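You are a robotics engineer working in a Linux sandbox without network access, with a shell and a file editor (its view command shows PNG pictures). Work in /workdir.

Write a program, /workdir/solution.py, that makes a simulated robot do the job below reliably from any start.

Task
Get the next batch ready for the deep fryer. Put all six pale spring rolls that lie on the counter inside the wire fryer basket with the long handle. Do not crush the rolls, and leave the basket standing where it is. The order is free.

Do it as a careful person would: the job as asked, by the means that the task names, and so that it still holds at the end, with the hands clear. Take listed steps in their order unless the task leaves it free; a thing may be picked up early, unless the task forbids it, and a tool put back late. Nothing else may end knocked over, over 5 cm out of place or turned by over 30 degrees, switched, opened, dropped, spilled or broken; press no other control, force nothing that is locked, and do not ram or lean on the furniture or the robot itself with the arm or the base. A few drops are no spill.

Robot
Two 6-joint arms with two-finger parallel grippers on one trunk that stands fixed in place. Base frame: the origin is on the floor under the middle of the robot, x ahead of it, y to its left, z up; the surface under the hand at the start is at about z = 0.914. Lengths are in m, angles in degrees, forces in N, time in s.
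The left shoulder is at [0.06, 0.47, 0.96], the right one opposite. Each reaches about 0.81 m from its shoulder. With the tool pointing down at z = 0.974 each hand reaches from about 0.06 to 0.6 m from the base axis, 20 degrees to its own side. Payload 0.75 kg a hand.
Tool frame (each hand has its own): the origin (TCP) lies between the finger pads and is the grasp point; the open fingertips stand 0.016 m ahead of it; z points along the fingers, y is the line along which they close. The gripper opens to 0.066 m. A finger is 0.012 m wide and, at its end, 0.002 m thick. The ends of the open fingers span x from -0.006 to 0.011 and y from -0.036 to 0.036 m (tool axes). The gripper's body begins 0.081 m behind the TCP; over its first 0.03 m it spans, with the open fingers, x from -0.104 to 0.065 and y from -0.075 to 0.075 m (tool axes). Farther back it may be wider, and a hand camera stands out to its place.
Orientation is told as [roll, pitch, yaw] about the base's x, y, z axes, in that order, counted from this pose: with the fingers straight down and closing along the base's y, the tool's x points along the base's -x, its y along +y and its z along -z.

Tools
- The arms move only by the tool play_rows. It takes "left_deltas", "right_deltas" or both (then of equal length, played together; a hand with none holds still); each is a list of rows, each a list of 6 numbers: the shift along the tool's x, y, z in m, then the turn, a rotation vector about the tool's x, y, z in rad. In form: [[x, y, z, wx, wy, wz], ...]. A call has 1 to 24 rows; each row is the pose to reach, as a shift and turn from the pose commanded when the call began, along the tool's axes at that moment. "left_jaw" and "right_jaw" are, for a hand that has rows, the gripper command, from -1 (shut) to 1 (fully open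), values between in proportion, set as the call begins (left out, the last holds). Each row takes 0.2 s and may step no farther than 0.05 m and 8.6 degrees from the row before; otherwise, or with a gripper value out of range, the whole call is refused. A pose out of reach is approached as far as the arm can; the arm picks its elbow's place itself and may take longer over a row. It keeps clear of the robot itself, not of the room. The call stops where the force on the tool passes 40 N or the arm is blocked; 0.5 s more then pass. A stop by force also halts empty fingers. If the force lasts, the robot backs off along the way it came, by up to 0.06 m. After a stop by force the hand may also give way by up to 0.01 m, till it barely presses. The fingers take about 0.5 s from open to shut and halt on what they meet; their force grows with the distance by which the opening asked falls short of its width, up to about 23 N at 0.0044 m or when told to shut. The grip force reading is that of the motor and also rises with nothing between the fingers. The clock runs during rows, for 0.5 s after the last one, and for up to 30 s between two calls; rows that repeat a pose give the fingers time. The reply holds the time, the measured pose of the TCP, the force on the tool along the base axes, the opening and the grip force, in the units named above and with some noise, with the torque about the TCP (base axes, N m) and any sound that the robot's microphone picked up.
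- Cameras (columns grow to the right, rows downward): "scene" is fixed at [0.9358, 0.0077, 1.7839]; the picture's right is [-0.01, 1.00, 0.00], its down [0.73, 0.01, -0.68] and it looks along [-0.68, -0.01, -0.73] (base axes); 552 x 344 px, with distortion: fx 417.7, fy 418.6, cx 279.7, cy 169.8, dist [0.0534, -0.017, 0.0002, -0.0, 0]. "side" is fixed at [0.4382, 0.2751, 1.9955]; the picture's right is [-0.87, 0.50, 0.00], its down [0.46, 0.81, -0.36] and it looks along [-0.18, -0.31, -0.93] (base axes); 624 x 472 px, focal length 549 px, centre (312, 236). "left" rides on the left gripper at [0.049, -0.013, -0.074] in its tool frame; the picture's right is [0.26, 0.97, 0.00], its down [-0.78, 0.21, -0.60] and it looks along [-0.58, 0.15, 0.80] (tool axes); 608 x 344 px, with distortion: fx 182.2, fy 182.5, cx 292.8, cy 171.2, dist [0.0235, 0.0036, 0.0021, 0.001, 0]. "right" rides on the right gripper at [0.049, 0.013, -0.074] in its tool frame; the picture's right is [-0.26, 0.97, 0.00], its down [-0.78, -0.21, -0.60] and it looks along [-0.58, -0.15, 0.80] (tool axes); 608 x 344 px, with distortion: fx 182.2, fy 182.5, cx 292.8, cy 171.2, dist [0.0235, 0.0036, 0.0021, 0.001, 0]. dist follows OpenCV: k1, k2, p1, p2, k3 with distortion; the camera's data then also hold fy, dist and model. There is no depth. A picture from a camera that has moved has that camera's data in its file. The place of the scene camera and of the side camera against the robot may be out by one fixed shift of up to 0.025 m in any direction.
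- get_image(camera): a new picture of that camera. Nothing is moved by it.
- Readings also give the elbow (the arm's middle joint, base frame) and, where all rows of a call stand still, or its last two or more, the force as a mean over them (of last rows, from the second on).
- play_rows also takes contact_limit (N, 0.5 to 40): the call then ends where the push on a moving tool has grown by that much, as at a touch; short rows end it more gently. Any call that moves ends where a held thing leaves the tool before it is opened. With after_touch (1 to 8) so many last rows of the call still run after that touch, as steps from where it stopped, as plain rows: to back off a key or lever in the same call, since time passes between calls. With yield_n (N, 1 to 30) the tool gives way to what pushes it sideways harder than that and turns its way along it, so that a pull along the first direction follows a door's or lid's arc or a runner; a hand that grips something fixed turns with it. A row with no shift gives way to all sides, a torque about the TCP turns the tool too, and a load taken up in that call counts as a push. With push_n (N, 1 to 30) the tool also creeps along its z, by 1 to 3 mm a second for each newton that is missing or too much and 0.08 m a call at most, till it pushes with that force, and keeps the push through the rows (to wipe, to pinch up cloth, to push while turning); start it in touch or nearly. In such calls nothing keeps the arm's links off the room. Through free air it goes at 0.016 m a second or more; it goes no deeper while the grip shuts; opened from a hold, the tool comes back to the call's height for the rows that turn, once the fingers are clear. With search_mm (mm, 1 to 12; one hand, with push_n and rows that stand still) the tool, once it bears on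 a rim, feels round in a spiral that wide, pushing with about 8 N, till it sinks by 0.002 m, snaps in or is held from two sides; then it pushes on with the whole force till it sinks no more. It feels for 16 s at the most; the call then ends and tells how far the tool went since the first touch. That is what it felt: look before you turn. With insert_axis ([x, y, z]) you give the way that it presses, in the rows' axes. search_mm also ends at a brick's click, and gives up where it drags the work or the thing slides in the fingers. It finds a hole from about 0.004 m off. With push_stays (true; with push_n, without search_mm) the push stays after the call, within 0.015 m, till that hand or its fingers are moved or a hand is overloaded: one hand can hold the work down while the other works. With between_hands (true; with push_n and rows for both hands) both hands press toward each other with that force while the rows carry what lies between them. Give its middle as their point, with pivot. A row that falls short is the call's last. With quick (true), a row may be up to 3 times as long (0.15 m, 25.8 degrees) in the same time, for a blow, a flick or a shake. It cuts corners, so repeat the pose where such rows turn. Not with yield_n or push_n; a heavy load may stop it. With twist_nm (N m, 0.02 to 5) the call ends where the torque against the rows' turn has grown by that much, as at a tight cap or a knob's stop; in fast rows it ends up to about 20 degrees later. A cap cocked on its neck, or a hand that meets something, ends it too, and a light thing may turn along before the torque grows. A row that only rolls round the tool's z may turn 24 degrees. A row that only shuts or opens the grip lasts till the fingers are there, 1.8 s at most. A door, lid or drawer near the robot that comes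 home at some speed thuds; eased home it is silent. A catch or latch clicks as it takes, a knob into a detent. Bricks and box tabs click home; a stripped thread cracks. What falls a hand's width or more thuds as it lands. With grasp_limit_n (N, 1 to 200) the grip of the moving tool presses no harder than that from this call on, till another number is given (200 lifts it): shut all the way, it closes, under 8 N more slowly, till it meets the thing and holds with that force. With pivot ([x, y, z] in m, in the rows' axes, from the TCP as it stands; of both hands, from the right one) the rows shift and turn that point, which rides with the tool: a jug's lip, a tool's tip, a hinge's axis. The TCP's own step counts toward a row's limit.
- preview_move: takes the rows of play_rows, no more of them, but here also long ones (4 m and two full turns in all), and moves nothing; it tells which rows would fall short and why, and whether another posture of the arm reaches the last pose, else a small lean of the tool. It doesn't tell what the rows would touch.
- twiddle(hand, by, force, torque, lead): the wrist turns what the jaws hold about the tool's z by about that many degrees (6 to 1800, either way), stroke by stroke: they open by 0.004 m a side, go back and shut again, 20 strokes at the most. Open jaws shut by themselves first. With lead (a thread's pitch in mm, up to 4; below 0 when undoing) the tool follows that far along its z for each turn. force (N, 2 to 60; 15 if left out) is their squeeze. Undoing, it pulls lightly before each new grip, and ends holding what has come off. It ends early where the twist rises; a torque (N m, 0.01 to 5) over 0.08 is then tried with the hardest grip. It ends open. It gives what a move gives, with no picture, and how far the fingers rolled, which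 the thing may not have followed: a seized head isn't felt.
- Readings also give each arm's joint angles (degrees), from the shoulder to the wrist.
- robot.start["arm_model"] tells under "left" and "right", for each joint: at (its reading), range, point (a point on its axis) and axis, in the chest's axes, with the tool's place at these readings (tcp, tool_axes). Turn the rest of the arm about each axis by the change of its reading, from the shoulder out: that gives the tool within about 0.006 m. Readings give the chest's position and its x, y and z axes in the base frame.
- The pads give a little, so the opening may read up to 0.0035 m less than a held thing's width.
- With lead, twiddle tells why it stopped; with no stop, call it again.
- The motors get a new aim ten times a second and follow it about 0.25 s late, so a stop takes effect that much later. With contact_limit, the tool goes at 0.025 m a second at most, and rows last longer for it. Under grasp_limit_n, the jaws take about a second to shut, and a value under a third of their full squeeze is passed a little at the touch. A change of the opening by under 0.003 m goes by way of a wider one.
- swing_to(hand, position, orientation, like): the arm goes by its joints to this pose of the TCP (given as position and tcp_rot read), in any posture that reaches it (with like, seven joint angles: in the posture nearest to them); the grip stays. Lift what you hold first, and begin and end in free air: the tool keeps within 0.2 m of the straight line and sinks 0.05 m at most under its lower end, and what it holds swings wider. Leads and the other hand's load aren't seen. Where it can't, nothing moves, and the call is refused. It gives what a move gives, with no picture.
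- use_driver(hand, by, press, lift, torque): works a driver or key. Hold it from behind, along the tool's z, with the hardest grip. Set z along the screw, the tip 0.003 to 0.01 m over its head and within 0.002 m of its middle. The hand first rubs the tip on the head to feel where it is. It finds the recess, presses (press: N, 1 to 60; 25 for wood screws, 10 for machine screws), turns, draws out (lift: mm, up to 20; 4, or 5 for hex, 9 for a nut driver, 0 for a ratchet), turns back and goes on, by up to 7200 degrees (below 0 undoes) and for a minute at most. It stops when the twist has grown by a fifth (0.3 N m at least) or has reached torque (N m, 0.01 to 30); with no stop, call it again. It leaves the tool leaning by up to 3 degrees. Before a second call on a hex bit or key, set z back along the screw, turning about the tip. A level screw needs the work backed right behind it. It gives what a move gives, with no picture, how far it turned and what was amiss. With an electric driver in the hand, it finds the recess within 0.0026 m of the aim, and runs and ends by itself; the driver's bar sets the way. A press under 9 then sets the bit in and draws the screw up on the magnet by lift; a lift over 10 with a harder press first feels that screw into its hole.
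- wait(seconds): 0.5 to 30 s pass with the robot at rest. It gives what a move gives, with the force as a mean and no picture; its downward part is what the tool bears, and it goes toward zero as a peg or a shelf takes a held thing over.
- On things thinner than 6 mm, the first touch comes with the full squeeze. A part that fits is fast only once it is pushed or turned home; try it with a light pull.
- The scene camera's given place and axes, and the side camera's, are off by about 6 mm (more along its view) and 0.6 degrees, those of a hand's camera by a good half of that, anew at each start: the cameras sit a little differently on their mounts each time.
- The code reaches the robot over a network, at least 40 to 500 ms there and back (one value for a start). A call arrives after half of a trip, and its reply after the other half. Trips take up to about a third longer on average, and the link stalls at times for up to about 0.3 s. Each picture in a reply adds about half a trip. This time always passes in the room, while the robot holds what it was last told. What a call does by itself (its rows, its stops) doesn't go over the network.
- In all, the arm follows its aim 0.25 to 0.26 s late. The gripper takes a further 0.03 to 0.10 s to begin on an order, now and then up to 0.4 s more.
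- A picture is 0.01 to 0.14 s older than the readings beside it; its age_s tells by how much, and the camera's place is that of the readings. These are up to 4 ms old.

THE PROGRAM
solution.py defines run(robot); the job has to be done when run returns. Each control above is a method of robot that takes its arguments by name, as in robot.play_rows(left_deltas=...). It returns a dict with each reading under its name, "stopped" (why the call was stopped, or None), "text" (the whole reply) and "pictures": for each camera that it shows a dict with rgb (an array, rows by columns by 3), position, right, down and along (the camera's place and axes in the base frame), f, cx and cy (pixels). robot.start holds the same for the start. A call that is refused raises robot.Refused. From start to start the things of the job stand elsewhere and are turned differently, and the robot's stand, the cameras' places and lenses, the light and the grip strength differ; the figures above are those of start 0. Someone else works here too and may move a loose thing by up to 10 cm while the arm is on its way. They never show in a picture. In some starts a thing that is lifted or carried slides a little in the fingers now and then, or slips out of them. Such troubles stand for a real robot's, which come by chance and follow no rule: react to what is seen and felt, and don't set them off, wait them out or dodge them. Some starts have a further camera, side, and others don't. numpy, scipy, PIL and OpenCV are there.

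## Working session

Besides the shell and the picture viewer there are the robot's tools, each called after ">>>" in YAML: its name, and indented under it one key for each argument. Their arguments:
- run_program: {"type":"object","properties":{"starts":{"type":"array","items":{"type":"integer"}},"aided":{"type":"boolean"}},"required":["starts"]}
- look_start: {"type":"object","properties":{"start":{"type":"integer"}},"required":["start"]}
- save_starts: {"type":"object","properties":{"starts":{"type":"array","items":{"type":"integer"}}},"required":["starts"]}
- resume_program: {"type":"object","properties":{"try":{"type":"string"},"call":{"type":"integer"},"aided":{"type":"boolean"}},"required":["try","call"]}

Start 0 reads:
clock: 0.0
left_position: [0.3005, 0.4704, 1.158]
left_tcp_rot: [-0.1, 0.4, 0.0]
left_contact_force: [0.4, -0.4, -1.0]
left_ft_torque: [0.01, -0.08, -0.01]
left_width: 0.066
left_grasp_force: 0.2
left_joint angles: [-0.1, -19.2, 0.0, 90.8, 0.1, 108.9, -0.2]
left_elbow: [0.017, 0.4699, 1.263]
right_position: [0.3006, -0.4706, 1.1582]
right_tcp_rot: [-0.1, 0.4, -0.2]
right_contact_force: [-0.6, 0.0, 0.0]
right_ft_torque: [0.03, -0.01, 0.03]
right_width: 0.066
right_grasp_force: 0.0
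right_joint angles: [0.0, -19.2, 0.0, 90.8, -0.1, 108.9, 0.1]
right_elbow: [0.018, -0.4699, 1.2632]
chest position: [-0.0, -0.0, 0.96]
chest axes: [[1.0, 0.0, 0.0], [0.0, 1.0, 0.0], [0.0, 0.0, 1.0]]
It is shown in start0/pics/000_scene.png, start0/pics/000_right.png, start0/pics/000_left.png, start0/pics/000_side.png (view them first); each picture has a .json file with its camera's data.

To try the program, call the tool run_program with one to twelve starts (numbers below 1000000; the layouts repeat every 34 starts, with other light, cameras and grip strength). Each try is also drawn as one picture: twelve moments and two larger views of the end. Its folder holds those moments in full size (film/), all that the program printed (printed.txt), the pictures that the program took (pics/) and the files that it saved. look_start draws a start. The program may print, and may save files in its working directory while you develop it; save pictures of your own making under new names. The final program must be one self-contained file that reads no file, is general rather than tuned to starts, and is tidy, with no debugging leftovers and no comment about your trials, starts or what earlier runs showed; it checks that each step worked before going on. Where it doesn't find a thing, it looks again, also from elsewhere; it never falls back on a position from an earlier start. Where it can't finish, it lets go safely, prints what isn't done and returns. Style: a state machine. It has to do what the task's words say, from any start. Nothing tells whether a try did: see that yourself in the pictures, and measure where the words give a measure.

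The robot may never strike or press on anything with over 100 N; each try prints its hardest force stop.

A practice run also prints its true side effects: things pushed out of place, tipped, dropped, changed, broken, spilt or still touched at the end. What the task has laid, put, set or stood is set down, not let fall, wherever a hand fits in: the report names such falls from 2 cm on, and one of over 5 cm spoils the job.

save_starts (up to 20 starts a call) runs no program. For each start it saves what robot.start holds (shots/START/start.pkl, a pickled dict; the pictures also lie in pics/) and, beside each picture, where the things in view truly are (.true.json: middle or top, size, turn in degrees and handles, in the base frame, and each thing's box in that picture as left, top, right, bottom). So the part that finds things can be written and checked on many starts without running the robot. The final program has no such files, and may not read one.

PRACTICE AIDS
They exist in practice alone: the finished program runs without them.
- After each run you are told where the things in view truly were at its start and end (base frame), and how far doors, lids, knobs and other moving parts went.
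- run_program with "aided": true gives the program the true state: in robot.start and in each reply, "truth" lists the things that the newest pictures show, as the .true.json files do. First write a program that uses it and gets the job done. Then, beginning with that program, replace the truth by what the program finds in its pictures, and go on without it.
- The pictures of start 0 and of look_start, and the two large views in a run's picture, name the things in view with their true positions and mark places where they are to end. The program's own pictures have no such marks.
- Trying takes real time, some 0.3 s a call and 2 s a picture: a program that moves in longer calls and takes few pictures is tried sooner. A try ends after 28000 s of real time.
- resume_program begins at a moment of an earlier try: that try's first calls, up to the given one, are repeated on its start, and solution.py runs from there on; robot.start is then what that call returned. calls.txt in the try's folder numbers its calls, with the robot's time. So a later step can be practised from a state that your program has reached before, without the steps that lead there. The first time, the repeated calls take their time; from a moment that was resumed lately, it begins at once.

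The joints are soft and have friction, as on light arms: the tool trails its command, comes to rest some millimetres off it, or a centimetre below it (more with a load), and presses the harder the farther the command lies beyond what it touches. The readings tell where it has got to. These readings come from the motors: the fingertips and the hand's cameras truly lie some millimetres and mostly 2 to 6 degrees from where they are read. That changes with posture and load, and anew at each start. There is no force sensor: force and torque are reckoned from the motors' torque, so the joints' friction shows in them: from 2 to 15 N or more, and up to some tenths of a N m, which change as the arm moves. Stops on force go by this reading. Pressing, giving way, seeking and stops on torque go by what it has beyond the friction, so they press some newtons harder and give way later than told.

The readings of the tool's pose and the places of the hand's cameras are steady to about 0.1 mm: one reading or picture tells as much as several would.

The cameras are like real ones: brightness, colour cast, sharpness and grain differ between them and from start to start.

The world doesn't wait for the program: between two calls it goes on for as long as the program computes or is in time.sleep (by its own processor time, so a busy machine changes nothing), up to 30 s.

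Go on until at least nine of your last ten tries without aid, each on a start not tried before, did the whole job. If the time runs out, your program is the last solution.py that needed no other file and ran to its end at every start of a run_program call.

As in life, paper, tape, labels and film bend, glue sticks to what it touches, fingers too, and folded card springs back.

```bash
cd /workdir; ls -laR . | head -50; for f in start0/pics/*.json; do echo $f; cat $f; echo; done; nproc; free -g; python3 -c "import cv2, scipy, numpy, sys; print(sys.version, cv2.__version__, scipy.__version__, numpy.__version__)"; pip list 2>/dev/null
```

```text
.:
total 16
drwxr-xr-x  4 agent agent 4096 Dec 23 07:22 .
drwxr-xr-x 22 root  root  4096 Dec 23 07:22 ..
drwxr-xr-x  2 agent agent 4096 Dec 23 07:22 pics
drwxr-xr-x  3 agent agent 4096 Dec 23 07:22 start0

./pics:
total 8
drwxr-xr-x 2 agent agent 4096 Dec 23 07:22 .
drwxr-xr-x 4 agent agent 4096 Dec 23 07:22 ..

./start0:
total 12
drwxr-xr-x 3 agent agent 4096 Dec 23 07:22 .
drwxr-xr-x 4 agent agent 4096 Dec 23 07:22 ..
drwxr-xr-x 2 agent agent 4096 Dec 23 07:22 pics

./start0/pics:
total 1428
drwxr-xr-x 2 agent agent   4096 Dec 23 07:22 .
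drwxr-xr-x 3 agent agent   4096 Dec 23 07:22 ..
-rw-r--r-- 1 agent agent    274 Jan  1  1970 000_left.json
-rw-r--r-- 1 agent agent 299884 Jan  1  1970 000_left.png
-rw-r--r-- 1 agent agent    276 Jan  1  1970 000_right.json
-rw-r--r-- 1 agent agent 321544 Jan  1  1970 000_right.png
-rw-r--r-- 1 agent agent    272 Jan  1  1970 000_scene.json
-rw-r--r-- 1 agent agent 310181 Jan  1  1970 000_scene.png
-rw-r--r-- 1 agent agent    198 Jan  1  1970 000_side.json
-rw-r--r-- 1 agent agent 498958 Jan  1  1970 000_side.png
start0/pics/000_left.json
{"position": [0.2526, 0.4581, 1.2323], "right": [-0.2575, 0.9663, 0.0014], "down": [0.7807, 0.2072, 0.5895], "along": [0.5694, 0.1528, -0.8078], "f": 182.2, "cx": 292.8, "cy": 171.2, "fy": 182.5, "dist": [0.0235, 0.0036, 0.0021, 0.001, 0], "model": "radial", "age_s": 0.024}
start0/pics/000_right.json
{"position": [0.2528, -0.4569, 1.2325], "right": [0.2579, 0.9662, -0.0035], "down": [0.7803, -0.2061, 0.5905], "along": [0.5697, -0.155, -0.8071], "f": 182.2, "cx": 292.8, "cy": 171.2, "fy": 182.5, "dist": [0.0235, 0.0036, 0.0021, 0.001, 0], "model": "radial", "age_s": 0.037}
start0/pics/000_scene.json
{"position": [0.9358, 0.0077, 1.7839], "right": [-0.0102, 0.9999, 0.0], "down": [0.7325, 0.0075, -0.6807], "along": [-0.6807, -0.007, -0.7326], "f": 417.7, "cx": 279.7, "cy": 169.8, "fy": 418.6, "dist": [0.0534, -0.017, 0.0002, -0.0, 0], "model": "radial", "age_s": 0.083}
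start0/pics/000_side.json
{"position": [0.4382, 0.2751, 1.9955], "right": [-0.8686, 0.4955, 0.0], "down": [0.4629, 0.8116, -0.3564], "along": [-0.1766, -0.3096, -0.9343], "f": 549.4, "cx": 312.0, "cy": 236.0, "age_s": 0.069}
2
               total        used        free      shared  buff/cache   available
Mem:               3           0           3           0           0           3
Swap:              0           0           0
3.13.15 (main, Aug  5 2026, 12:25:43) [GCC 15.3.0] 4.12.0 1.16.1 2.3.5
```

View /workdir/start0/pics/000_scene.png

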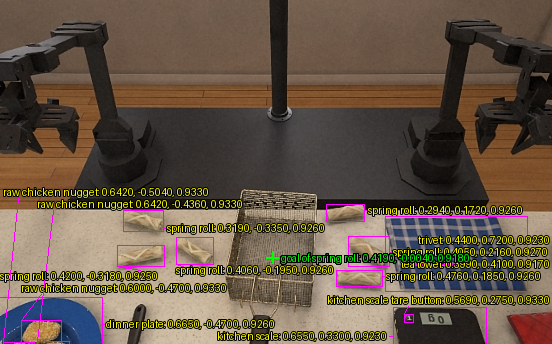

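View /workdir/start0/pics/000_right.png

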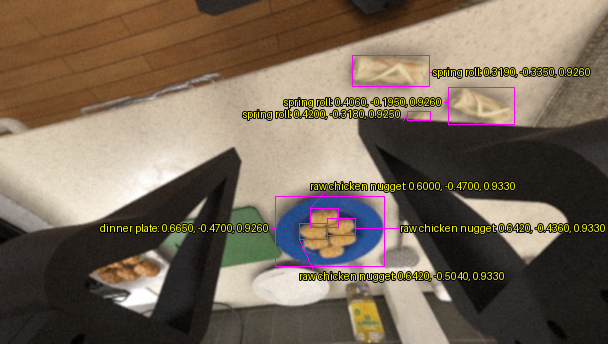

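View /workdir/start0/pics/000_left.png

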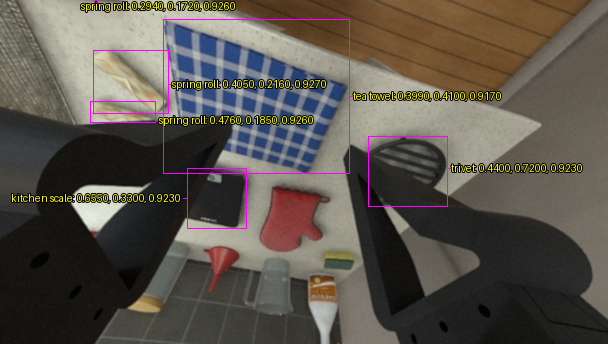

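View /workdir/start0/pics/000_side.png

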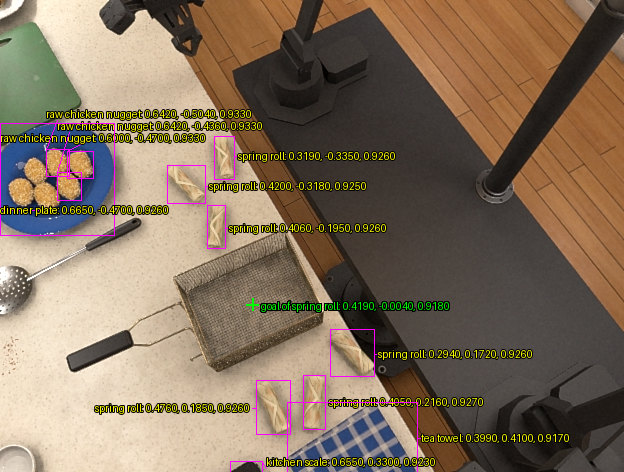

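>>> save_starts:
  starts: [0,1,2,3,4,5,6,7,8,9,10,11,12,13,14,15,16,17,18,19]

```text
shots/0: start.pkl, pics/000_scene.true.json, pics/000_right.true.json, pics/000_left.true.json, pics/000_side.true.json
shots/1: start.pkl, pics/000_scene.true.json, pics/000_right.true.json, pics/000_left.true.json, pics/000_side.true.json
shots/2: start.pkl, pics/000_scene.true.json, pics/000_right.true.json, pics/000_left.true.json, pics/000_side.true.json
shots/3: start.pkl, pics/000_scene.true.json, pics/000_right.true.json, pics/000_left.true.json, pics/000_side.true.json
shots/4: start.pkl, pics/000_scene.true.json, pics/000_right.true.json, pics/000_left.true.json, pics/000_side.true.json
shots/5: start.pkl, pics/000_scene.true.json, pics/000_right.true.json, pics/000_left.true.json, pics/000_side.true.json
shots/6: start.pkl, pics/000_scene.true.json, pics/000_right.true.json, pics/000_left.true.json, pics/000_side.true.json
shots/7: start.pkl, pics/000_scene.true.json, pics/000_right.true.json, pics/000_left.true.json, pics/000_side.true.json
shots/8: start.pkl, pics/000_scene.true.json, pics/000_right.true.json, pics/000_left.true.json, pics/000_side.true.json
shots/9: start.pkl, pics/000_scene.true.json, pics/000_right.true.json, pics/000_left.true.json, pics/000_side.true.json
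shots/10: start.pkl, pics/000_scene.true.json, pics/000_right.true.json, pics/000_left.true.json, pics/000_side.true.json
shots/11: start.pkl, pics/000_scene.true.json, pics/000_right.true.json, pics/000_left.true.json, pics/000_side.true.json
shots/12: start.pkl, pics/000_scene.true.json, pics/000_right.true.json, pics/000_left.true.json, pics/000_side.true.json
shots/13: start.pkl, pics/000_scene.true.json, pics/000_right.true.json, pics/000_left.true.json, pics/000_side.true.json
shots/14: start.pkl, pics/000_scene.true.json, pics/000_right.true.json, pics/000_left.true.json, pics/000_side.true.json
shots/15: start.pkl, pics/000_scene.true.json, pics/000_right.true.json, pics/000_left.true.json, pics/000_side.true.json
shots/16: start.pkl, pics/000_scene.true.json, pics/000_right.true.json, pics/000_left.true.json, pics/000_side.true.json
shots/17: start.pkl, pics/000_scene.true.json, pics/000_right.true.json, pics/000_left.true.json, pics/000_side.true.json
shots/18: start.pkl, pics/000_scene.true.json, pics/000_right.true.json, pics/000_left.true.json, pics/000_side.true.json
shots/19: start.pkl, pics/000_scene.true.json, pics/000_right.true.json, pics/000_left.true.json, pics/000_side.true.json
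```

```bash
cd /workdir; ls shots shots/0 shots/0/pics; cat shots/0/pics/000_scene.true.json; echo; cat shots/0/pics/000_side.true.json; python3 -c "
import pickle
s=pickle.load(open('shots/0/start.pkl','rb'))
for k,v in s.items():
    if k=='pictures':
        for c,p in v.items(): print(c,{a:(b if a!='rgb' else b.shape) for a,b in p.items()})
    else: print(k,':',v)
"
```

```text
shots:
0
1
10
11
12
13
14
15
16
17
18
19
2
3
4
5
6
7
8
9

shots/0:
pics
start.pkl

shots/0/pics:
000_left.json
000_left.png
000_left.true.json
000_right.json
000_right.png
000_right.true.json
000_scene.json
000_scene.png
000_scene.true.json
000_side.json
000_side.png
000_side.true.json
{"time_s": 0.0, "things": [{"name": "spring roll", "centre": [0.406, -0.195, 0.926], "size": [0.093, 0.028, 0.023], "yaw": 57.0, "tilt": 0, "foot_top_z": [0.914, 0.937], "box": [176, 237, 213, 264]}, {"name": "fryer basket", "top": [0.419, -0.004, 0.918], "size": [0.164, 0.214], "yaw": 85.0}, {"name": "spring roll", "centre": [0.42, -0.318, 0.925], "size": [0.101, 0.029, 0.023], "yaw": 104.0, "tilt": 1, "foot_top_z": [0.914, 0.937], "box": [117, 245, 164, 266]}, {"name": "spring roll", "centre": [0.319, -0.335, 0.926], "size": [0.1, 0.03, 0.024], "yaw": -108.0, "tilt": 0, "foot_top_z": [0.914, 0.938], "box": [123, 210, 163, 231]}, {"name": "spring roll", "centre": [0.476, 0.185, 0.926], "size": [0.098, 0.028, 0.023], "yaw": -94.0, "tilt": 2, "foot_top_z": [0.913, 0.938], "box": [336, 270, 382, 286]}, {"name": "spring roll", "centre": [0.294, 0.172, 0.926], "size": [0.098, 0.032, 0.025], "yaw": -79.0, "tilt": 0, "foot_top_z": [0.914, 0.939], "box": [326, 204, 364, 221]}, {"name": "spring roll", "centre": [0.405, 0.216, 0.927], "size": [0.095, 0.032, 0.025], "yaw": -127.0, "tilt": 0, "foot_top_z": [0.914, 0.939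], "box": [348, 236, 389, 266]}, {"name": "tea towel", "centre": [0.399, 0.41, 0.917], "corners": [[0.496, 0.275, 0.915], [0.497, 0.548, 0.915], [0.307, 0.546, 0.916], [0.304, 0.272, 0.915]], "top_z": 0.93, "own_corners": [[0.304, 0.272, 0.915], [0.31, 0.271, 0.917], [0.31, 0.281, 0.918], [0.307, 0.283, 0.919]], "lies_open": 0.26, "box": [385, 216, 527, 291]}, {"name": "trivet", "centre": [0.44, 0.72, 0.923], "size": [0.18, 0.18, 0.018], "yaw": -90.0, "tilt": 0, "foot_top_z": [0.914, 0.932], "box": [553, 236, 562, 275]}, {"name": "raw chicken nugget", "centre": [0.6, -0.47, 0.933], "size": [0.065, 0.044, 0.024], "yaw": -89.0, "tilt": 5, "foot_top_z": [0.919, 0.947], "box": [21, 320, 61, 345]}, {"name": "kitchen scale tare button", "centre": [0.569, 0.275, 0.933], "handles": [[0.569, 0.275, 0.935]], "moves": "slides", "axis": [0.0, 0.0, -1.0], "now": -0.0, "shut_open": [0.0, 0.002], "box": [404, 314, 413, 322]}, {"name": "raw chicken nugget", "centre": [0.642, -0.436, 0.933], "size": [0.066, 0.044, 0.025], "yaw": 94.0, "tilt": 0, "foot_top_z": [0.92, 0.946], "box": [37, 341, 69, 348]}, {"name": "raw chicken nugget", "centre": [0.642, -0.504, 0.933], "size": [0.065, 0.044, 0.025], "yaw": -93.0, "tilt": 0, "foot_top_z": [0.92, 0.946], "box": [3, 342, 34, 348]}, {"name": "dinner plate", "centre": [0.665, -0.47, 0.926], "size": [0.27, 0.266, 0.025], "yaw": -90.0, "tilt": 0, "foot_top_z": [0.914, 0.939], "box": [-4, 297, 102, 348]}, {"name": "kitchen scale", "centre": [0.655, 0.33, 0.923], "size": [0.17, 0.22, 0.018], "yaw": -90.0, "tilt": 0, "foot_top_z": [0.914, 0.932], "box": [393, 307, 486, 347]}]}
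{"time_s": 0.0, "things": [{"name": "spring roll", "centre": [0.406, -0.195, 0.926], "size": [0.093, 0.028, 0.023], "yaw": 57.0, "tilt": 0, "foot_top_z": [0.914, 0.937], "box": [207, 205, 225, 248]}, {"name": "fryer basket", "top": [0.419, -0.004, 0.918], "size": [0.164, 0.214], "yaw": 85.0}, {"name": "spring roll", "centre": [0.42, -0.318, 0.925], "size": [0.101, 0.029, 0.023], "yaw": 104.0, "tilt": 1, "foot_top_z": [0.914, 0.937], "box": [167, 165, 205, 203]}, {"name": "spring roll", "centre": [0.319, -0.335, 0.926], "size": [0.1, 0.03, 0.024], "yaw": -108.0, "tilt": 0, "foot_top_z": [0.914, 0.938], "box": [214, 136, 234, 179]}, {"name": "spring roll", "centre": [0.476, 0.185, 0.926], "size": [0.098, 0.028, 0.023], "yaw": -94.0, "tilt": 2, "foot_top_z": [0.913, 0.938], "box": [256, 380, 290, 434]}, {"name": "spring roll", "centre": [0.294, 0.172, 0.926], "size": [0.098, 0.032, 0.025], "yaw": -79.0, "tilt": 0, "foot_top_z": [0.914, 0.939], "box": [330, 329, 374, 376]}, {"name": "spring roll", "centre": [0.405, 0.216, 0.927], "size": [0.095, 0.032, 0.025], "yaw": -127.0, "tilt": 0, "foot_top_z": [0.914, 0.939], "box": [303, 375, 325, 429]}, {"name": "tea towel", "centre": [0.399, 0.41, 0.917], "corners": [[0.496, 0.275, 0.915], [0.497, 0.548, 0.915], [0.307, 0.546, 0.916], [0.304, 0.272, 0.915]], "top_z": 0.93, "own_corners": [[0.304, 0.272, 0.915], [0.31, 0.271, 0.917], [0.31, 0.281, 0.918], [0.307, 0.283, 0.919]], "lies_open": 0.26, "box": [287, 402, 417, 472]}, {"name": "trivet", "centre": [0.44, 0.72, 0.923], "size": [0.18, 0.18, 0.018], "yaw": -90.0, "tilt": 0, "foot_top_z": [0.914, 0.932]}, {"name": "raw chicken nugget", "centre": [0.6, -0.47, 0.933], "size": [0.065, 0.044, 0.024], "yaw": -89.0, "tilt": 5, "foot_top_z": [0.919, 0.947], "box": [67, 151, 93, 178]}, {"name":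 "kitchen scale tare button", "centre": [0.569, 0.275, 0.933], "handles": [[0.569, 0.275, 0.935]], "moves": "slides", "axis": [0.0, 0.0, -1.0], "now": -0.0, "shut_open": [0.0, 0.002]}, {"name": "raw chicken nugget", "centre": [0.642, -0.436, 0.933], "size": [0.066, 0.044, 0.025], "yaw": 94.0, "tilt": 0, "foot_top_z": [0.92, 0.946], "box": [57, 172, 81, 200]}, {"name": "raw chicken nugget", "centre": [0.642, -0.504, 0.933], "size": [0.065, 0.044, 0.025], "yaw": -93.0, "tilt": 0, "foot_top_z": [0.92, 0.946], "box": [46, 149, 69, 176]}, {"name": "dinner plate", "centre": [0.665, -0.47, 0.926], "size": [0.27, 0.266, 0.025], "yaw": -90.0, "tilt": 0, "foot_top_z": [0.914, 0.939], "box": [0, 123, 114, 235]}, {"name": "kitchen scale", "centre": [0.655, 0.33, 0.923], "size": [0.17, 0.22, 0.018], "yaw": -90.0, "tilt": 0, "foot_top_z": [0.914, 0.932], "box": [230, 461, 262, 472]}]}stopped : None
text : clock: 0.0
left_position: [0.3005, 0.4704, 1.158]
left_tcp_rot: [-0.1, 0.4, 0.0]
left_contact_force: [0.4, -0.4, -1.0]
left_ft_torque: [0.01, -0.08, -0.01]
left_width: 0.066
left_grasp_force: 0.2
left_joint angles: [-0.1, -19.2, 0.0, 90.8, 0.1, 108.9, -0.2]
left_elbow: [0.017, 0.4699, 1.263]
right_position: [0.3006, -0.4706, 1.1582]
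right_tcp_rot: [-0.1, 0.4, -0.2]
right_contact_force: [-0.6, 0.0, 0.0]
right_ft_torque: [0.03, -0.01, 0.03]
right_width: 0.066
right_grasp_force: 0.0
right_joint angles: [0.0, -19.2, 0.0, 90.8, -0.1, 108.9, 0.1]
right_elbow: [0.018, -0.4699, 1.2632]
chest position: [-0.0, -0.0, 0.96]
chest axes: [[1.0, 0.0, 0.0], [0.0, 1.0, 0.0], [0.0, 0.0, 1.0]]
clock : 0.0
left_position : [0.3005, 0.4704, 1.158]
left_tcp_rot : [-0.1, 0.4, 0.0]
left_contact_force : [0.4, -0.4, -1.0]
left_ft_torque : [0.01, -0.08, -0.01]
left_width : 0.066
left_grasp_force : 0.2
left_joint angles : [-0.1, -19.2, 0.0, 90.8, 0.1, 108.9, -0.2]
left_elbow : [0.017, 0.4699, 1.263]
right_position : [0.3006, -0.4706, 1.1582]
right_tcp_rot : [-0.1, 0.4, -0.2]
right_contact_force : [-0.6, 0.0, 0.0]
right_ft_torque : [0.03, -0.01, 0.03]
right_width : 0.066
right_grasp_force : 0.0
right_joint angles : [0.0, -19.2, 0.0, 90.8, -0.1, 108.9, 0.1]
right_elbow : [0.018, -0.4699, 1.2632]
chest position : [-0.0, -0.0, 0.96]
chest axes : [[1.0, 0.0, 0.0], [0.0, 1.0, 0.0], [0.0, 0.0, 1.0]]
scene {'position': array([0.9358, 0.0077, 1.7839]), 'right': array([-0.0102,  0.9999,  0.    ]), 'down': array([ 0.7325,  0.0075, -0.6807]), 'along': array([-0.6807, -0.007 , -0.7326]), 'f': 417.7, 'cx': 279.7, 'cy': 169.8, 'fy': 418.6, 'dist': array([ 0.0534, -0.017 ,  0.0002, -0.    ,  0.    ]), 'model': 'radial', 'age_s': 0.083, 'rgb': (344, 552, 3)}
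right {'position': array([ 0.2528, -0.4569,  1.2325]), 'right': array([ 0.2579,  0.9662, -0.0035]), 'down': array([ 0.7803, -0.2061,  0.5905]), 'along': array([ 0.5697, -0.155 , -0.8071]), 'f': 182.2, 'cx': 292.8, 'cy': 171.2, 'fy': 182.5, 'dist': array([0.0235, 0.0036, 0.0021, 0.001 , 0.    ]), 'model': 'radial', 'age_s': 0.037, 'rgb': (344, 608, 3)}
left {'position': array([0.2526, 0.4581, 1.2323]), 'right': array([-0.2575,  0.9663,  0.0014]), 'down': array([0.7807, 0.2072, 0.5895]), 'along': array([ 0.5694,  0.1528, -0.8078]), 'f': 182.2, 'cx': 292.8, 'cy': 171.2, 'fy': 182.5, 'dist': array([0.0235, 0.0036, 0.0021, 0.001 , 0.    ]), 'model': 'radial', 'age_s': 0.024, 'rgb': (344, 608, 3)}
side {'position': array([0.4382, 0.2751, 1.9955]), 'right': array([-0.8686,  0.4955,  0.    ]), 'down': array([ 0.4629,  0.8116, -0.3564]), 'along': array([-0.1766, -0.3096, -0.9343]), 'f': 549.4, 'cx': 312.0, 'cy': 236.0, 'age_s': 0.069, 'rgb': (472, 624, 3)}
arm_model : {'left': {'at': [-0.14, -19.24, 0.0, 90.83, 0.07, 108.91, -0.16], 'range': [[-175.0, 175.0], [-104.0, 70.0], [0.0, 0.0], [2.0, 178.0], [-175.0, 175.0], [-105.0, 126.0], [-175.0, 175.0]], 'point': [[0.06, 0.47, -0.048], [0.06, 0.47, 0.0], [0.06, 0.47, 0.0], [0.0173, 0.4699, 0.3029], [0.2071, 0.4704, 0.366], [0.302, 0.4706, 0.3976], [0.3011, 0.4705, 0.2929]], 'axis': [[0.0, 0.0, -1.0], [-0.0025, 1.0, 0.0], [0.0, 0.0, 0.0], [-0.0025, 1.0, 0.0], [-0.9488, -0.0023, -0.3159], [-0.0021, 1.0, -0.0011], [0.0085, 0.0011, 1.0]], 'slides': [False, False, False, False, False, False, False], 'tcp': [0.3004, 0.4704, 0.1979], 'tool_axes': [[-1.0, 0.0, 0.0077], [0.0, 1.0, -0.0011], [-0.0077, -0.0011, -1.0]]}, 'right': {'at': [-0.02, -19.21, 0.0, 90.76, -0.09, 108.89, 0.12], 'range': [[-175.0, 175.0], [-104.0, 70.0], [0.0, 0.0], [2.0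, 178.0], [-175.0, 175.0], [-105.0, 126.0], [-175.0, 175.0]], 'point': [[0.06, -0.47, -0.0481], [0.06, -0.47, 0.0], [0.06, -0.47, 0.0], [0.0175, -0.47, 0.3029], [0.2073, -0.4701, 0.3662], [0.3021, -0.4701, 0.3978], [0.3013, -0.4703, 0.2931]], 'axis': [[0.0, 0.0, 1.0], [0.0004, 1.0, 0.0], [0.0, 0.0, 0.0], [0.0004, 1.0, 0.0], [0.9486, -0.0004, 0.3164], [0.0009, 1.0, -0.0015], [-0.0077, -0.0015, -1.0]], 'slides': [False, False, False, False, False, False, False], 'tcp': [0.3007, -0.4704, 0.1981], 'tool_axes': [[-1.0, 0.0037, 0.0069], [0.0037, 1.0, -0.0016], [-0.0069, -0.0015, -1.0]]}}
```

>>> save_starts:
  starts: [20,21,22,23,24,25,26,27,28,29,30,31,32,33]

```text
shots/20: start.pkl, pics/000_scene.true.json, pics/000_right.true.json, pics/000_left.true.json, pics/000_side.true.json
shots/21: start.pkl, pics/000_scene.true.json, pics/000_right.true.json, pics/000_left.true.json, pics/000_side.true.json
shots/22: start.pkl, pics/000_scene.true.json, pics/000_right.true.json, pics/000_left.true.json, pics/000_side.true.json
shots/23: start.pkl, pics/000_scene.true.json, pics/000_right.true.json, pics/000_left.true.json, pics/000_side.true.json
shots/24: start.pkl, pics/000_scene.true.json, pics/000_right.true.json, pics/000_left.true.json, pics/000_side.true.json
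shots/25: start.pkl, pics/000_scene.true.json, pics/000_right.true.json, pics/000_left.true.json, pics/000_side.true.json
shots/26: start.pkl, pics/000_scene.true.json, pics/000_right.true.json, pics/000_left.true.json, pics/000_side.true.json
shots/27: start.pkl, pics/000_scene.true.json, pics/000_right.true.json, pics/000_left.true.json, pics/000_side.true.json
shots/28: start.pkl, pics/000_scene.true.json, pics/000_right.true.json, pics/000_left.true.json, pics/000_side.true.json
shots/29: start.pkl, pics/000_scene.true.json, pics/000_right.true.json, pics/000_left.true.json, pics/000_side.true.json
shots/30: start.pkl, pics/000_scene.true.json, pics/000_right.true.json, pics/000_left.true.json, pics/000_side.true.json
shots/31: start.pkl, pics/000_scene.true.json, pics/000_right.true.json, pics/000_left.true.json, pics/000_side.true.json
shots/32: start.pkl, pics/000_scene.true.json, pics/000_right.true.json, pics/000_left.true.json, pics/000_side.true.json
shots/33: start.pkl, pics/000_scene.true.json, pics/000_right.true.json, pics/000_left.true.json, pics/000_side.true.json
```

```bash
cd /workdir; mkdir -p dev; cat > dev/sheet.py <<'E'
import pickle, numpy as np, cv2, sys
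def sheet(ids,cam,out,cols=3):
    ims=[]
    for i in ids:
        s=pickle.load(open(f'shots/{i}/start.pkl','rb'))
        if cam not in s['pictures']: continue
        im=s['pictures'][cam]['rgb'][:,:,::-1].copy()
        cv2.putText(im,str(i),(5,20),0,0.7,(0,255,255),2)
        ims.append(im)
    h=max(i.shape[0] for i in ims);w=max(i.shape[1] for i in ims)
    rows=(len(ims)+cols-1)//cols
    S=np.zeros((rows*h,cols*w,3),np.uint8)
    for k,im in enumerate(ims):
        S[k//cols*h:k//cols*h+im.shape[0],k%cols*w:k%cols*w+im.shape[1]]=im
    cv2.imwrite(out,S)
if __name__=='__main__':
    sheet(range(0,12),'scene','dev/s0.png')
    sheet(range(12,20),'scene','dev/s1.png')
E
python3 dev/sheet.py
```

```text
(no output)
```

View /workdir/dev/s0.png

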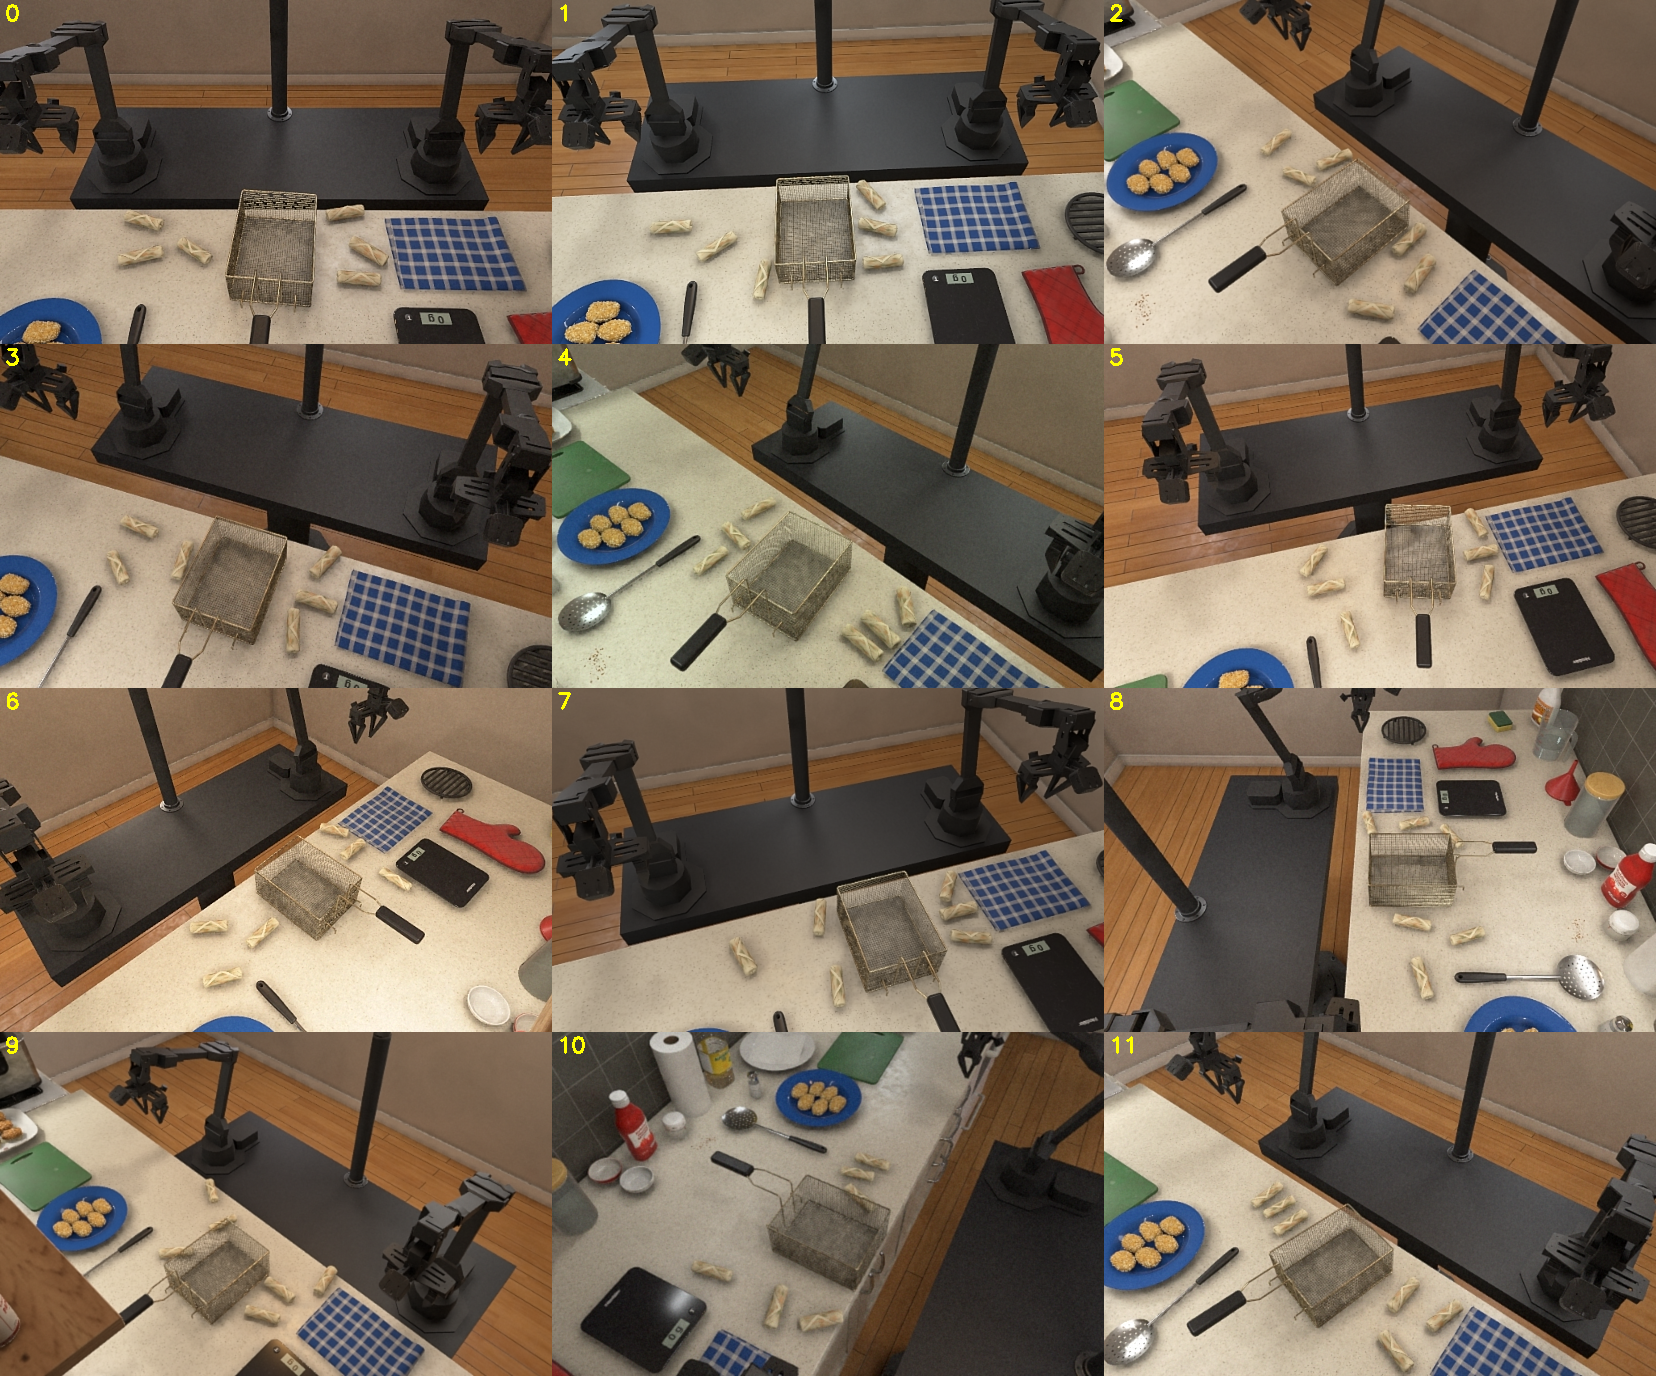

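```bash
cd /workdir; python3 - <<'E'
import sys; sys.path.insert(0,'dev')
from sheet import *
sheet(range(12,24),'scene','dev/s1.png')
sheet(range(24,34),'scene','dev/s2.png')
import json,glob
for i in range(34):
    s=pickle.load(open(f'shots/{i}/start.pkl','rb'))
    th={}
    for f in glob.glob(f'shots/{i}/pics/*.true.json'):
        for t in json.load(open(f))['things']:
            th[(t['name'],tuple(t.get('centre',t.get('top',[]))))]=t
    b=[t for t in th.values() if t['name']=='fryer basket']
    r=sorted([t for t in th.values() if t['name']=='spring roll'],key=lambda t:t['centre'][1])
    p=s['pictures']
    print(i,list(p),p['scene']['rgb'].shape,p['left']['rgb'].shape,'f',p['scene']['f'],p['left']['f'],'cam',p['scene']['position'],'L',s['left_position'],s['chest position'])
    print('   B',[(t['top'],t['size'],t['yaw']) for t in b])
    print('   R',[(t['centre'][0],t['centre'][1],round(t['yaw']%180)) for t in r])
E
```

```text
0 ['scene', 'right', 'left', 'side'] (344, 552, 3) (344, 608, 3) f 417.7 182.2 cam [0.9358 0.0077 1.7839] L [0.3005, 0.4704, 1.158] [-0.0, -0.0, 0.96]
   B [([0.419, -0.004, 0.918], [0.164, 0.214], 85.0)]
   R [(0.319, -0.335, 72), (0.42, -0.318, 104), (0.406, -0.195, 57), (0.294, 0.172, 101), (0.476, 0.185, 86), (0.405, 0.216, 53)]
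1 ['scene', 'right', 'left', 'side'] (344, 552, 3) (344, 608, 3) f 436.9 182.2 cam [ 0.9319 -0.0323  1.8861] L [0.3008, 0.4703, 1.1581] [-0.0001, 0.0001, 0.96]
   B [([0.44, -0.05, 0.918], [0.164, 0.214], 90.0)]
   R [(0.392, -0.411, 91), (0.453, -0.291, 124), (0.544, -0.177, 171), (0.325, 0.101, 34), (0.422, 0.108, 72), (0.515, 0.11, 93)]
2 ['scene', 'right', 'left', 'side'] (344, 552, 3) (344, 608, 3) f 457.1 182.2 cam [0.8424 0.4591 1.8152] L [0.3003, 0.4703, 1.1583] [0.0002, 0.0002, 0.9602]
   B [([0.49, -0.05, 0.918], [0.164, 0.214], 90.0)]
   R [(0.442, -0.413, 12), (0.473, -0.267, 109), (0.369, -0.248, 167), (0.407, 0.07, 3), (0.588, 0.132, 126), (0.453, 0.147, 11)]
3 ['scene', 'right', 'left', 'side'] (344, 552, 3) (344, 608, 3) f 431.3 182.2 cam [0.8356 0.2282 1.8769] L [0.3005, 0.4705, 1.158] [0.0001, 0.0001, 0.96]
   B [([0.488, 0.019, 0.918], [0.164, 0.214], 89.0)]
   R [(0.416, -0.275, 85), (0.534, -0.27, 50), (0.467, -0.13, 7), (0.546, 0.18, 16), (0.361, 0.204, 156), (0.464, 0.21, 88)]
4 ['scene', 'right', 'left', 'side'] (344, 552, 3) (344, 608, 3) f 431.3 182.2 cam [0.8946 0.4672 1.7546] L [0.3005, 0.4704, 1.1576] [0.0, 0.0, 0.96]
   B [([0.525, -0.003, 0.918], [0.164, 0.214], 101.0)]
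   R [(0.42, -0.256, 172), (0.525, -0.221, 86), (0.617, -0.2, 3), (0.531, 0.21, 90), (0.48, 0.219, 84), (0.397, 0.225, 46)]
5 ['scene', 'right', 'left', 'side'] (344, 552, 3) (344, 608, 3) f 381.7 182.2 cam [ 0.9335 -0.186   1.8992] L [0.3006, 0.4702, 1.1579] [0.0, 0.0001, 0.96]
   B [([0.494, 0.029, 0.918], [0.164, 0.214], 75.0)]
   R [(0.434, -0.251, 136), (0.52, -0.23, 90), (0.646, -0.19, 7), (0.607, 0.194, 150), (0.52, 0.21, 90), (0.425, 0.233, 8)]
6 ['scene', 'right', 'left', 'side'] (344, 552, 3) (344, 608, 3) f 364.7 182.2 cam [ 0.8819 -0.4561  1.7711] L [0.3005, 0.4705, 1.1577] [-0.0, -0.0, 0.9601]
   B [([0.491, 0.027, 0.918], [0.164, 0.214], 94.0)]
   R [(0.523, -0.292, 62), (0.388, -0.235, 52), (0.498, -0.143, 92), (0.63, 0.258, 5), (0.47, 0.26, 90), (0.373, 0.282, 28)]
7 ['scene', 'right', 'left', 'side'] (344, 552, 3) (344, 608, 3) f 410.9 182.2 cam [ 0.8979 -0.2229  1.8108] L [0.3003, 0.4704, 1.1582] [0.0, 0.0, 0.9599]
   B [([0.44, 0.05, 0.918], [0.164, 0.214], 90.0)]
   R [(0.388, -0.29, 17), (0.522, -0.097, 169), (0.336, -0.086, 161), (0.496, 0.252, 69), (0.42, 0.26, 90), (0.342, 0.272, 141)]
8 ['scene', 'right', 'left', 'side'] (344, 552, 3) (344, 608, 3) f 384.3 182.2 cam [ 0.3682 -0.5805  1.8366] L [0.3005, 0.4703, 1.1578] [0.0, -0.0002, 0.9599]
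   B [([0.44, 0.05, 0.918], [0.164, 0.214], 90.0)]
   R [(0.46, -0.24, 105), (0.583, -0.129, 19), (0.442, -0.091, 167), (0.578, 0.212, 121), (0.318, 0.264, 104), (0.462, 0.266, 15)]
9 ['scene', 'right', 'left', 'side'] (344, 552, 3) (344, 608, 3) f 458.5 182.2 cam [0.9016 0.6492 2.028 ] L [0.3005, 0.4699, 1.1577] [-0.0, -0.0001, 0.96]
   B [([0.469, 0.006, 0.918], [0.164, 0.214], 90.0)]
   R [(0.256, -0.275, 60), (0.499, -0.157, 138), (0.326, -0.141, 166), (0.382, 0.158, 92), (0.471, 0.176, 116), (0.269, 0.232, 11)]
10 ['scene', 'right', 'left', 'side'] (344, 552, 3) (344, 608, 3) f 437.5 182.2 cam [0.1747 0.5324 1.854 ] L [0.3005, 0.4697, 1.1581] [-0.0001, -0.0, 0.96]
   B [([0.44, 0.023, 0.918], [0.164, 0.214], 89.0)]
   R [(0.456, -0.262, 4), (0.474, -0.202, 12), (0.431, -0.129, 161), (0.362, 0.211, 40), (0.646, 0.225, 10), (0.466, 0.23, 106)]
11 ['scene', 'right', 'left', 'side'] (344, 552, 3) (344, 608, 3) f 405.2 182.2 cam [0.7956 0.4116 1.8073] L [0.3005, 0.4704, 1.1579] [-0.0001, -0.0001, 0.9598]
   B [([0.439, 0.007, 0.918], [0.164, 0.214], 78.0)]
   R [(0.369, -0.314, 176), (0.379, -0.254, 168), (0.398, -0.189, 171), (0.385, 0.178, 177), (0.503, 0.24, 76), (0.37, 0.284, 165)]
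12 ['scene', 'right', 'left', 'side'] (344, 552, 3) (344, 608, 3) f 336.4 182.2 cam [ 0.3391 -0.7072  1.7327] L [0.3004, 0.4701, 1.1584] [-0.0001, -0.0001, 0.96]
   B [([0.44, 0.0, 0.918], [0.164, 0.214], 90.0)]
   R [(0.472, -0.363, 140), (0.341, -0.239, 67), (0.508, -0.141, 166), (0.444, 0.187, 168), (0.581, 0.198, 21), (0.33, 0.209, 179)]
13 ['scene', 'right', 'left', 'side'] (344, 552, 3) (344, 608, 3) f 429.6 182.2 cam [-0.0874  0.4848  1.7594] L [0.3005, 0.4702, 1.1584] [-0.0, -0.0001, 0.96]
   B [([0.502, 0.017, 0.918], [0.164, 0.214], 91.0)]
   R [(0.497, -0.242, 82), (0.417, -0.214, 111), (0.31, -0.209, 85), (0.46, 0.167, 172), (0.618, 0.244, 171), (0.419, 0.269, 92)]
14 ['scene', 'right', 'left', 'side'] (344, 552, 3) (344, 608, 3) f 358.8 182.2 cam [ 0.7484 -0.3748  1.8341] L [0.3004, 0.4705, 1.1579] [-0.0, 0.0001, 0.9599]
   B [([0.39, 0.0, 0.918], [0.164, 0.214], 90.0)]
   R [(0.289, -0.334, 30), (0.425, -0.222, 126), (0.549, -0.16, 56), (0.469, 0.179, 42), (0.372, 0.187, 85), (0.272, 0.216, 21)]
15 ['scene', 'right', 'left', 'side'] (344, 552, 3) (344, 608, 3) f 321.7 182.2 cam [0.1064 0.6052 1.7602] L [0.3004, 0.4699, 1.1576] [-0.0, 0.0001, 0.9601]
   B [([0.52, -0.044, 0.918], [0.164, 0.214], 94.0)]
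   R [(0.521, -0.347, 104), (0.417, -0.309, 108), (0.56, -0.21, 57), (0.602, 0.152, 155), (0.431, 0.159, 65), (0.573, 0.223, 178)]
16 ['scene', 'right', 'left', 'side'] (344, 552, 3) (344, 608, 3) f 368.5 182.2 cam [ 0.7624 -0.4513  1.879 ] L [0.3007, 0.4696, 1.1578] [-0.0001, -0.0, 0.9601]
   B [([0.49, -0.05, 0.918], [0.164, 0.214], 90.0)]
   R [(0.466, -0.394, 123), (0.357, -0.309, 131), (0.508, -0.188, 170), (0.532, 0.076, 177), (0.362, 0.133, 11), (0.494, 0.172, 13)]
17 ['scene', 'right', 'left', 'side'] (344, 552, 3) (344, 608, 3) f 407.7 182.2 cam [ 0.2087 -0.6119  1.7934] L [0.3002, 0.4701, 1.1579] [0.0001, 0.0002, 0.9599]
   B [([0.44, 0.05, 0.918], [0.164, 0.214], 90.0)]
   R [(0.3, -0.241, 115), (0.431, -0.195, 142), (0.536, -0.088, 22), (0.33, 0.194, 19), (0.612, 0.224, 18), (0.371, 0.274, 28)]
18 ['scene', 'right', 'left', 'side'] (344, 552, 3) (344, 608, 3) f 361.7 182.2 cam [ 0.75   -0.3659  1.8777] L [0.3003, 0.4704, 1.1581] [0.0, 0.0001, 0.9599]
   B [([0.49, 0.0, 0.918], [0.164, 0.214], 90.0)]
   R [(0.526, -0.323, 102), (0.397, -0.295, 147), (0.382, -0.138, 6), (0.518, 0.159, 78), (0.576, 0.18, 83), (0.353, 0.204, 78)]
19 ['scene', 'right', 'left', 'side'] (344, 552, 3) (344, 608, 3) f 368.2 182.2 cam [ 0.9399 -0.5436  1.7084] L [0.3003, 0.4704, 1.158] [-0.0001, -0.0, 0.9602]
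   B [([0.54, 0.0, 0.918], [0.164, 0.214], 90.0)]
   R [(0.529, -0.327, 176), (0.431, -0.159, 158), (0.693, -0.142, 39), (0.543, 0.199, 88), (0.623, 0.2, 16), (0.409, 0.204, 135)]
20 ['scene', 'right', 'left', 'side'] (344, 552, 3) (344, 608, 3) f 378.9 182.2 cam [0.8852 0.2324 1.8017] L [0.3001, 0.4703, 1.158] [0.0001, 0.0001, 0.96]
   B [([0.39, 0.0, 0.918], [0.164, 0.214], 90.0)]
   R [(0.279, -0.325, 134), (0.379, -0.28, 74), (0.543, -0.149, 96), (0.545, 0.139, 162), (0.427, 0.16, 146), (0.286, 0.172, 115)]
21 ['scene', 'right', 'left', 'side'] (344, 552, 3) (344, 608, 3) f 452.5 182.2 cam [0.1225 0.4805 1.878 ] L [0.3003, 0.4699, 1.1583] [-0.0002, -0.0001, 0.9601]
   B [([0.447, 0.051, 0.918], [0.164, 0.214], 88.0)]
   R [(0.377, -0.281, 175), (0.405, -0.175, 39), (0.57, -0.118, 164), (0.481, 0.215, 99), (0.356, 0.251, 62), (0.42, 0.26, 90)]
22 ['scene', 'right', 'left', 'side'] (344, 552, 3) (344, 608, 3) f 390.4 182.2 cam [ 0.8811 -0.0878  1.8142] L [0.3001, 0.4703, 1.1584] [0.0001, 0.0001, 0.9599]
   B [([0.345, 0.016, 0.918], [0.164, 0.214], 88.0)]
   R [(0.28, -0.295, 156), (0.4, -0.24, 173), (0.482, -0.153, 168), (0.452, 0.178, 21), (0.37, 0.21, 90), (0.286, 0.232, 169)]
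23 ['scene', 'right', 'left', 'side'] (344, 552, 3) (344, 608, 3) f 399.8 182.2 cam [ 1.0112 -0.2939  1.7839] L [0.3002, 0.4701, 1.1583] [0.0, -0.0, 0.96]
   B [([0.491, 0.015, 0.918], [0.164, 0.214], 87.0)]
   R [(0.441, -0.226, 100), (0.585, -0.224, 80), (0.559, -0.127, 170), (0.611, 0.191, 158), (0.434, 0.192, 69), (0.513, 0.231, 98)]
24 ['scene', 'right', 'left', 'side'] (344, 552, 3) (344, 608, 3) f 358.3 182.2 cam [ 0.9613 -0.3626  1.7291] L [0.3007, 0.47, 1.1583] [0.0001, 0.0001, 0.9599]
   B [([0.419, -0.029, 0.918], [0.164, 0.214], 98.0)]
   R [(0.391, -0.29, 137), (0.581, -0.195, 6), (0.393, -0.188, 146), (0.462, 0.168, 1), (0.355, 0.184, 54), (0.555, 0.188, 108)]
25 ['scene', 'right', 'left', 'side'] (344, 552, 3) (344, 608, 3) f 442.8 182.2 cam [ 0.0913 -0.4903  1.9142] L [0.3005, 0.4698, 1.1582] [-0.0001, -0.0, 0.9602]
   B [([0.495, -0.108, 0.918], [0.164, 0.214], 96.0)]
   R [(0.576, -0.416, 129), (0.421, -0.337, 43), (0.52, -0.28, 90), (0.534, 0.102, 114), (0.66, 0.126, 6), (0.411, 0.141, 112)]
26 ['scene', 'right', 'left', 'side'] (344, 552, 3) (344, 608, 3) f 385.5 182.2 cam [ 0.82   -0.5236  1.6961] L [0.3005, 0.4695, 1.1581] [-0.0, 0.0, 0.9601]
   B [([0.452, -0.012, 0.918], [0.164, 0.214], 89.0)]
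   R [(0.391, -0.307, 76), (0.343, -0.182, 113), (0.507, -0.15, 4), (0.562, 0.18, 178), (0.31, 0.209, 72), (0.435, 0.252, 60)]
27 ['scene', 'right', 'left', 'side'] (344, 552, 3) (344, 608, 3) f 364.2 182.2 cam [ 0.6468 -0.641   1.7017] L [0.3004, 0.4695, 1.1579] [0.0001, -0.0, 0.9599]
   B [([0.401, -0.049, 0.918], [0.164, 0.214], 96.0)]
   R [(0.458, -0.31, 1), (0.543, -0.222, 84), (0.457, -0.216, 53), (0.373, 0.142, 30), (0.539, 0.184, 85), (0.372, 0.247, 6)]
28 ['scene', 'right', 'left', 'side'] (344, 552, 3) (344, 608, 3) f 396.6 182.2 cam [ 0.7753 -0.4978  1.7857] L [0.3005, 0.4699, 1.1576] [-0.0, 0.0, 0.96]
   B [([0.49, 0.0, 0.918], [0.164, 0.214], 90.0)]
   R [(0.395, -0.248, 109), (0.47, -0.23, 90), (0.564, -0.172, 159), (0.57, 0.156, 164), (0.363, 0.201, 100), (0.47, 0.21, 90)]
29 ['scene', 'right', 'left', 'side'] (344, 552, 3) (344, 608, 3) f 402.3 182.2 cam [0.934  0.4469 1.6738] L [0.3, 0.4701, 1.1579] [-0.0001, 0.0, 0.9602]
   B [([0.415, -0.013, 0.918], [0.164, 0.214], 92.0)]
   R [(0.406, -0.297, 36), (0.533, -0.263, 116), (0.528, -0.157, 161), (0.552, 0.17, 107), (0.479, 0.174, 79), (0.385, 0.226, 36)]
30 ['scene', 'right', 'left', 'side'] (344, 552, 3) (344, 608, 3) f 396.8 182.2 cam [0.9566 0.0781 1.8392] L [0.3004, 0.47, 1.1583] [-0.0, 0.0, 0.96]
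   B [([0.469, 0.024, 0.918], [0.164, 0.214], 96.0)]
   R [(0.433, -0.346, 5), (0.474, -0.247, 36), (0.448, -0.132, 177), (0.594, 0.196, 175), (0.449, 0.211, 93), (0.358, 0.211, 130)]
31 ['scene', 'right', 'left', 'side'] (344, 552, 3) (344, 608, 3) f 432.0 182.2 cam [0.2972 0.6835 1.7362] L [0.3004, 0.47, 1.1585] [-0.0002, -0.0001, 0.9598]
   B [([0.535, -0.014, 0.918], [0.164, 0.214], 82.0)]
   R [(0.44, -0.345, 146), (0.379, -0.246, 7), (0.522, -0.212, 59), (0.452, 0.169, 128), (0.349, 0.175, 97), (0.54, 0.192, 77)]
32 ['scene', 'right', 'left', 'side'] (344, 552, 3) (344, 608, 3) f 422.2 182.2 cam [0.8578 0.5498 1.6602] L [0.3007, 0.4703, 1.1579] [0.0, -0.0001, 0.9599]
   B [([0.513, 0.018, 0.918], [0.164, 0.214], 73.0)]
   R [(0.436, -0.314, 163), (0.35, -0.247, 171), (0.464, -0.21, 22), (0.518, 0.213, 108), (0.415, 0.227, 82), (0.328, 0.27, 30)]
33 ['scene', 'right', 'left', 'side'] (344, 552, 3) (344, 608, 3) f 364.1 182.2 cam [0.9934 0.1771 1.8492] L [0.3002, 0.4702, 1.1582] [-0.0001, 0.0002, 0.9601]
   B [([0.49, 0.1, 0.918], [0.164, 0.214], 90.0)]
   R [(0.53, -0.27, 76), (0.397, -0.161, 122), (0.525, -0.081, 8), (0.511, 0.245, 149), (0.407, 0.254, 81), (0.661, 0.29, 175)]
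```

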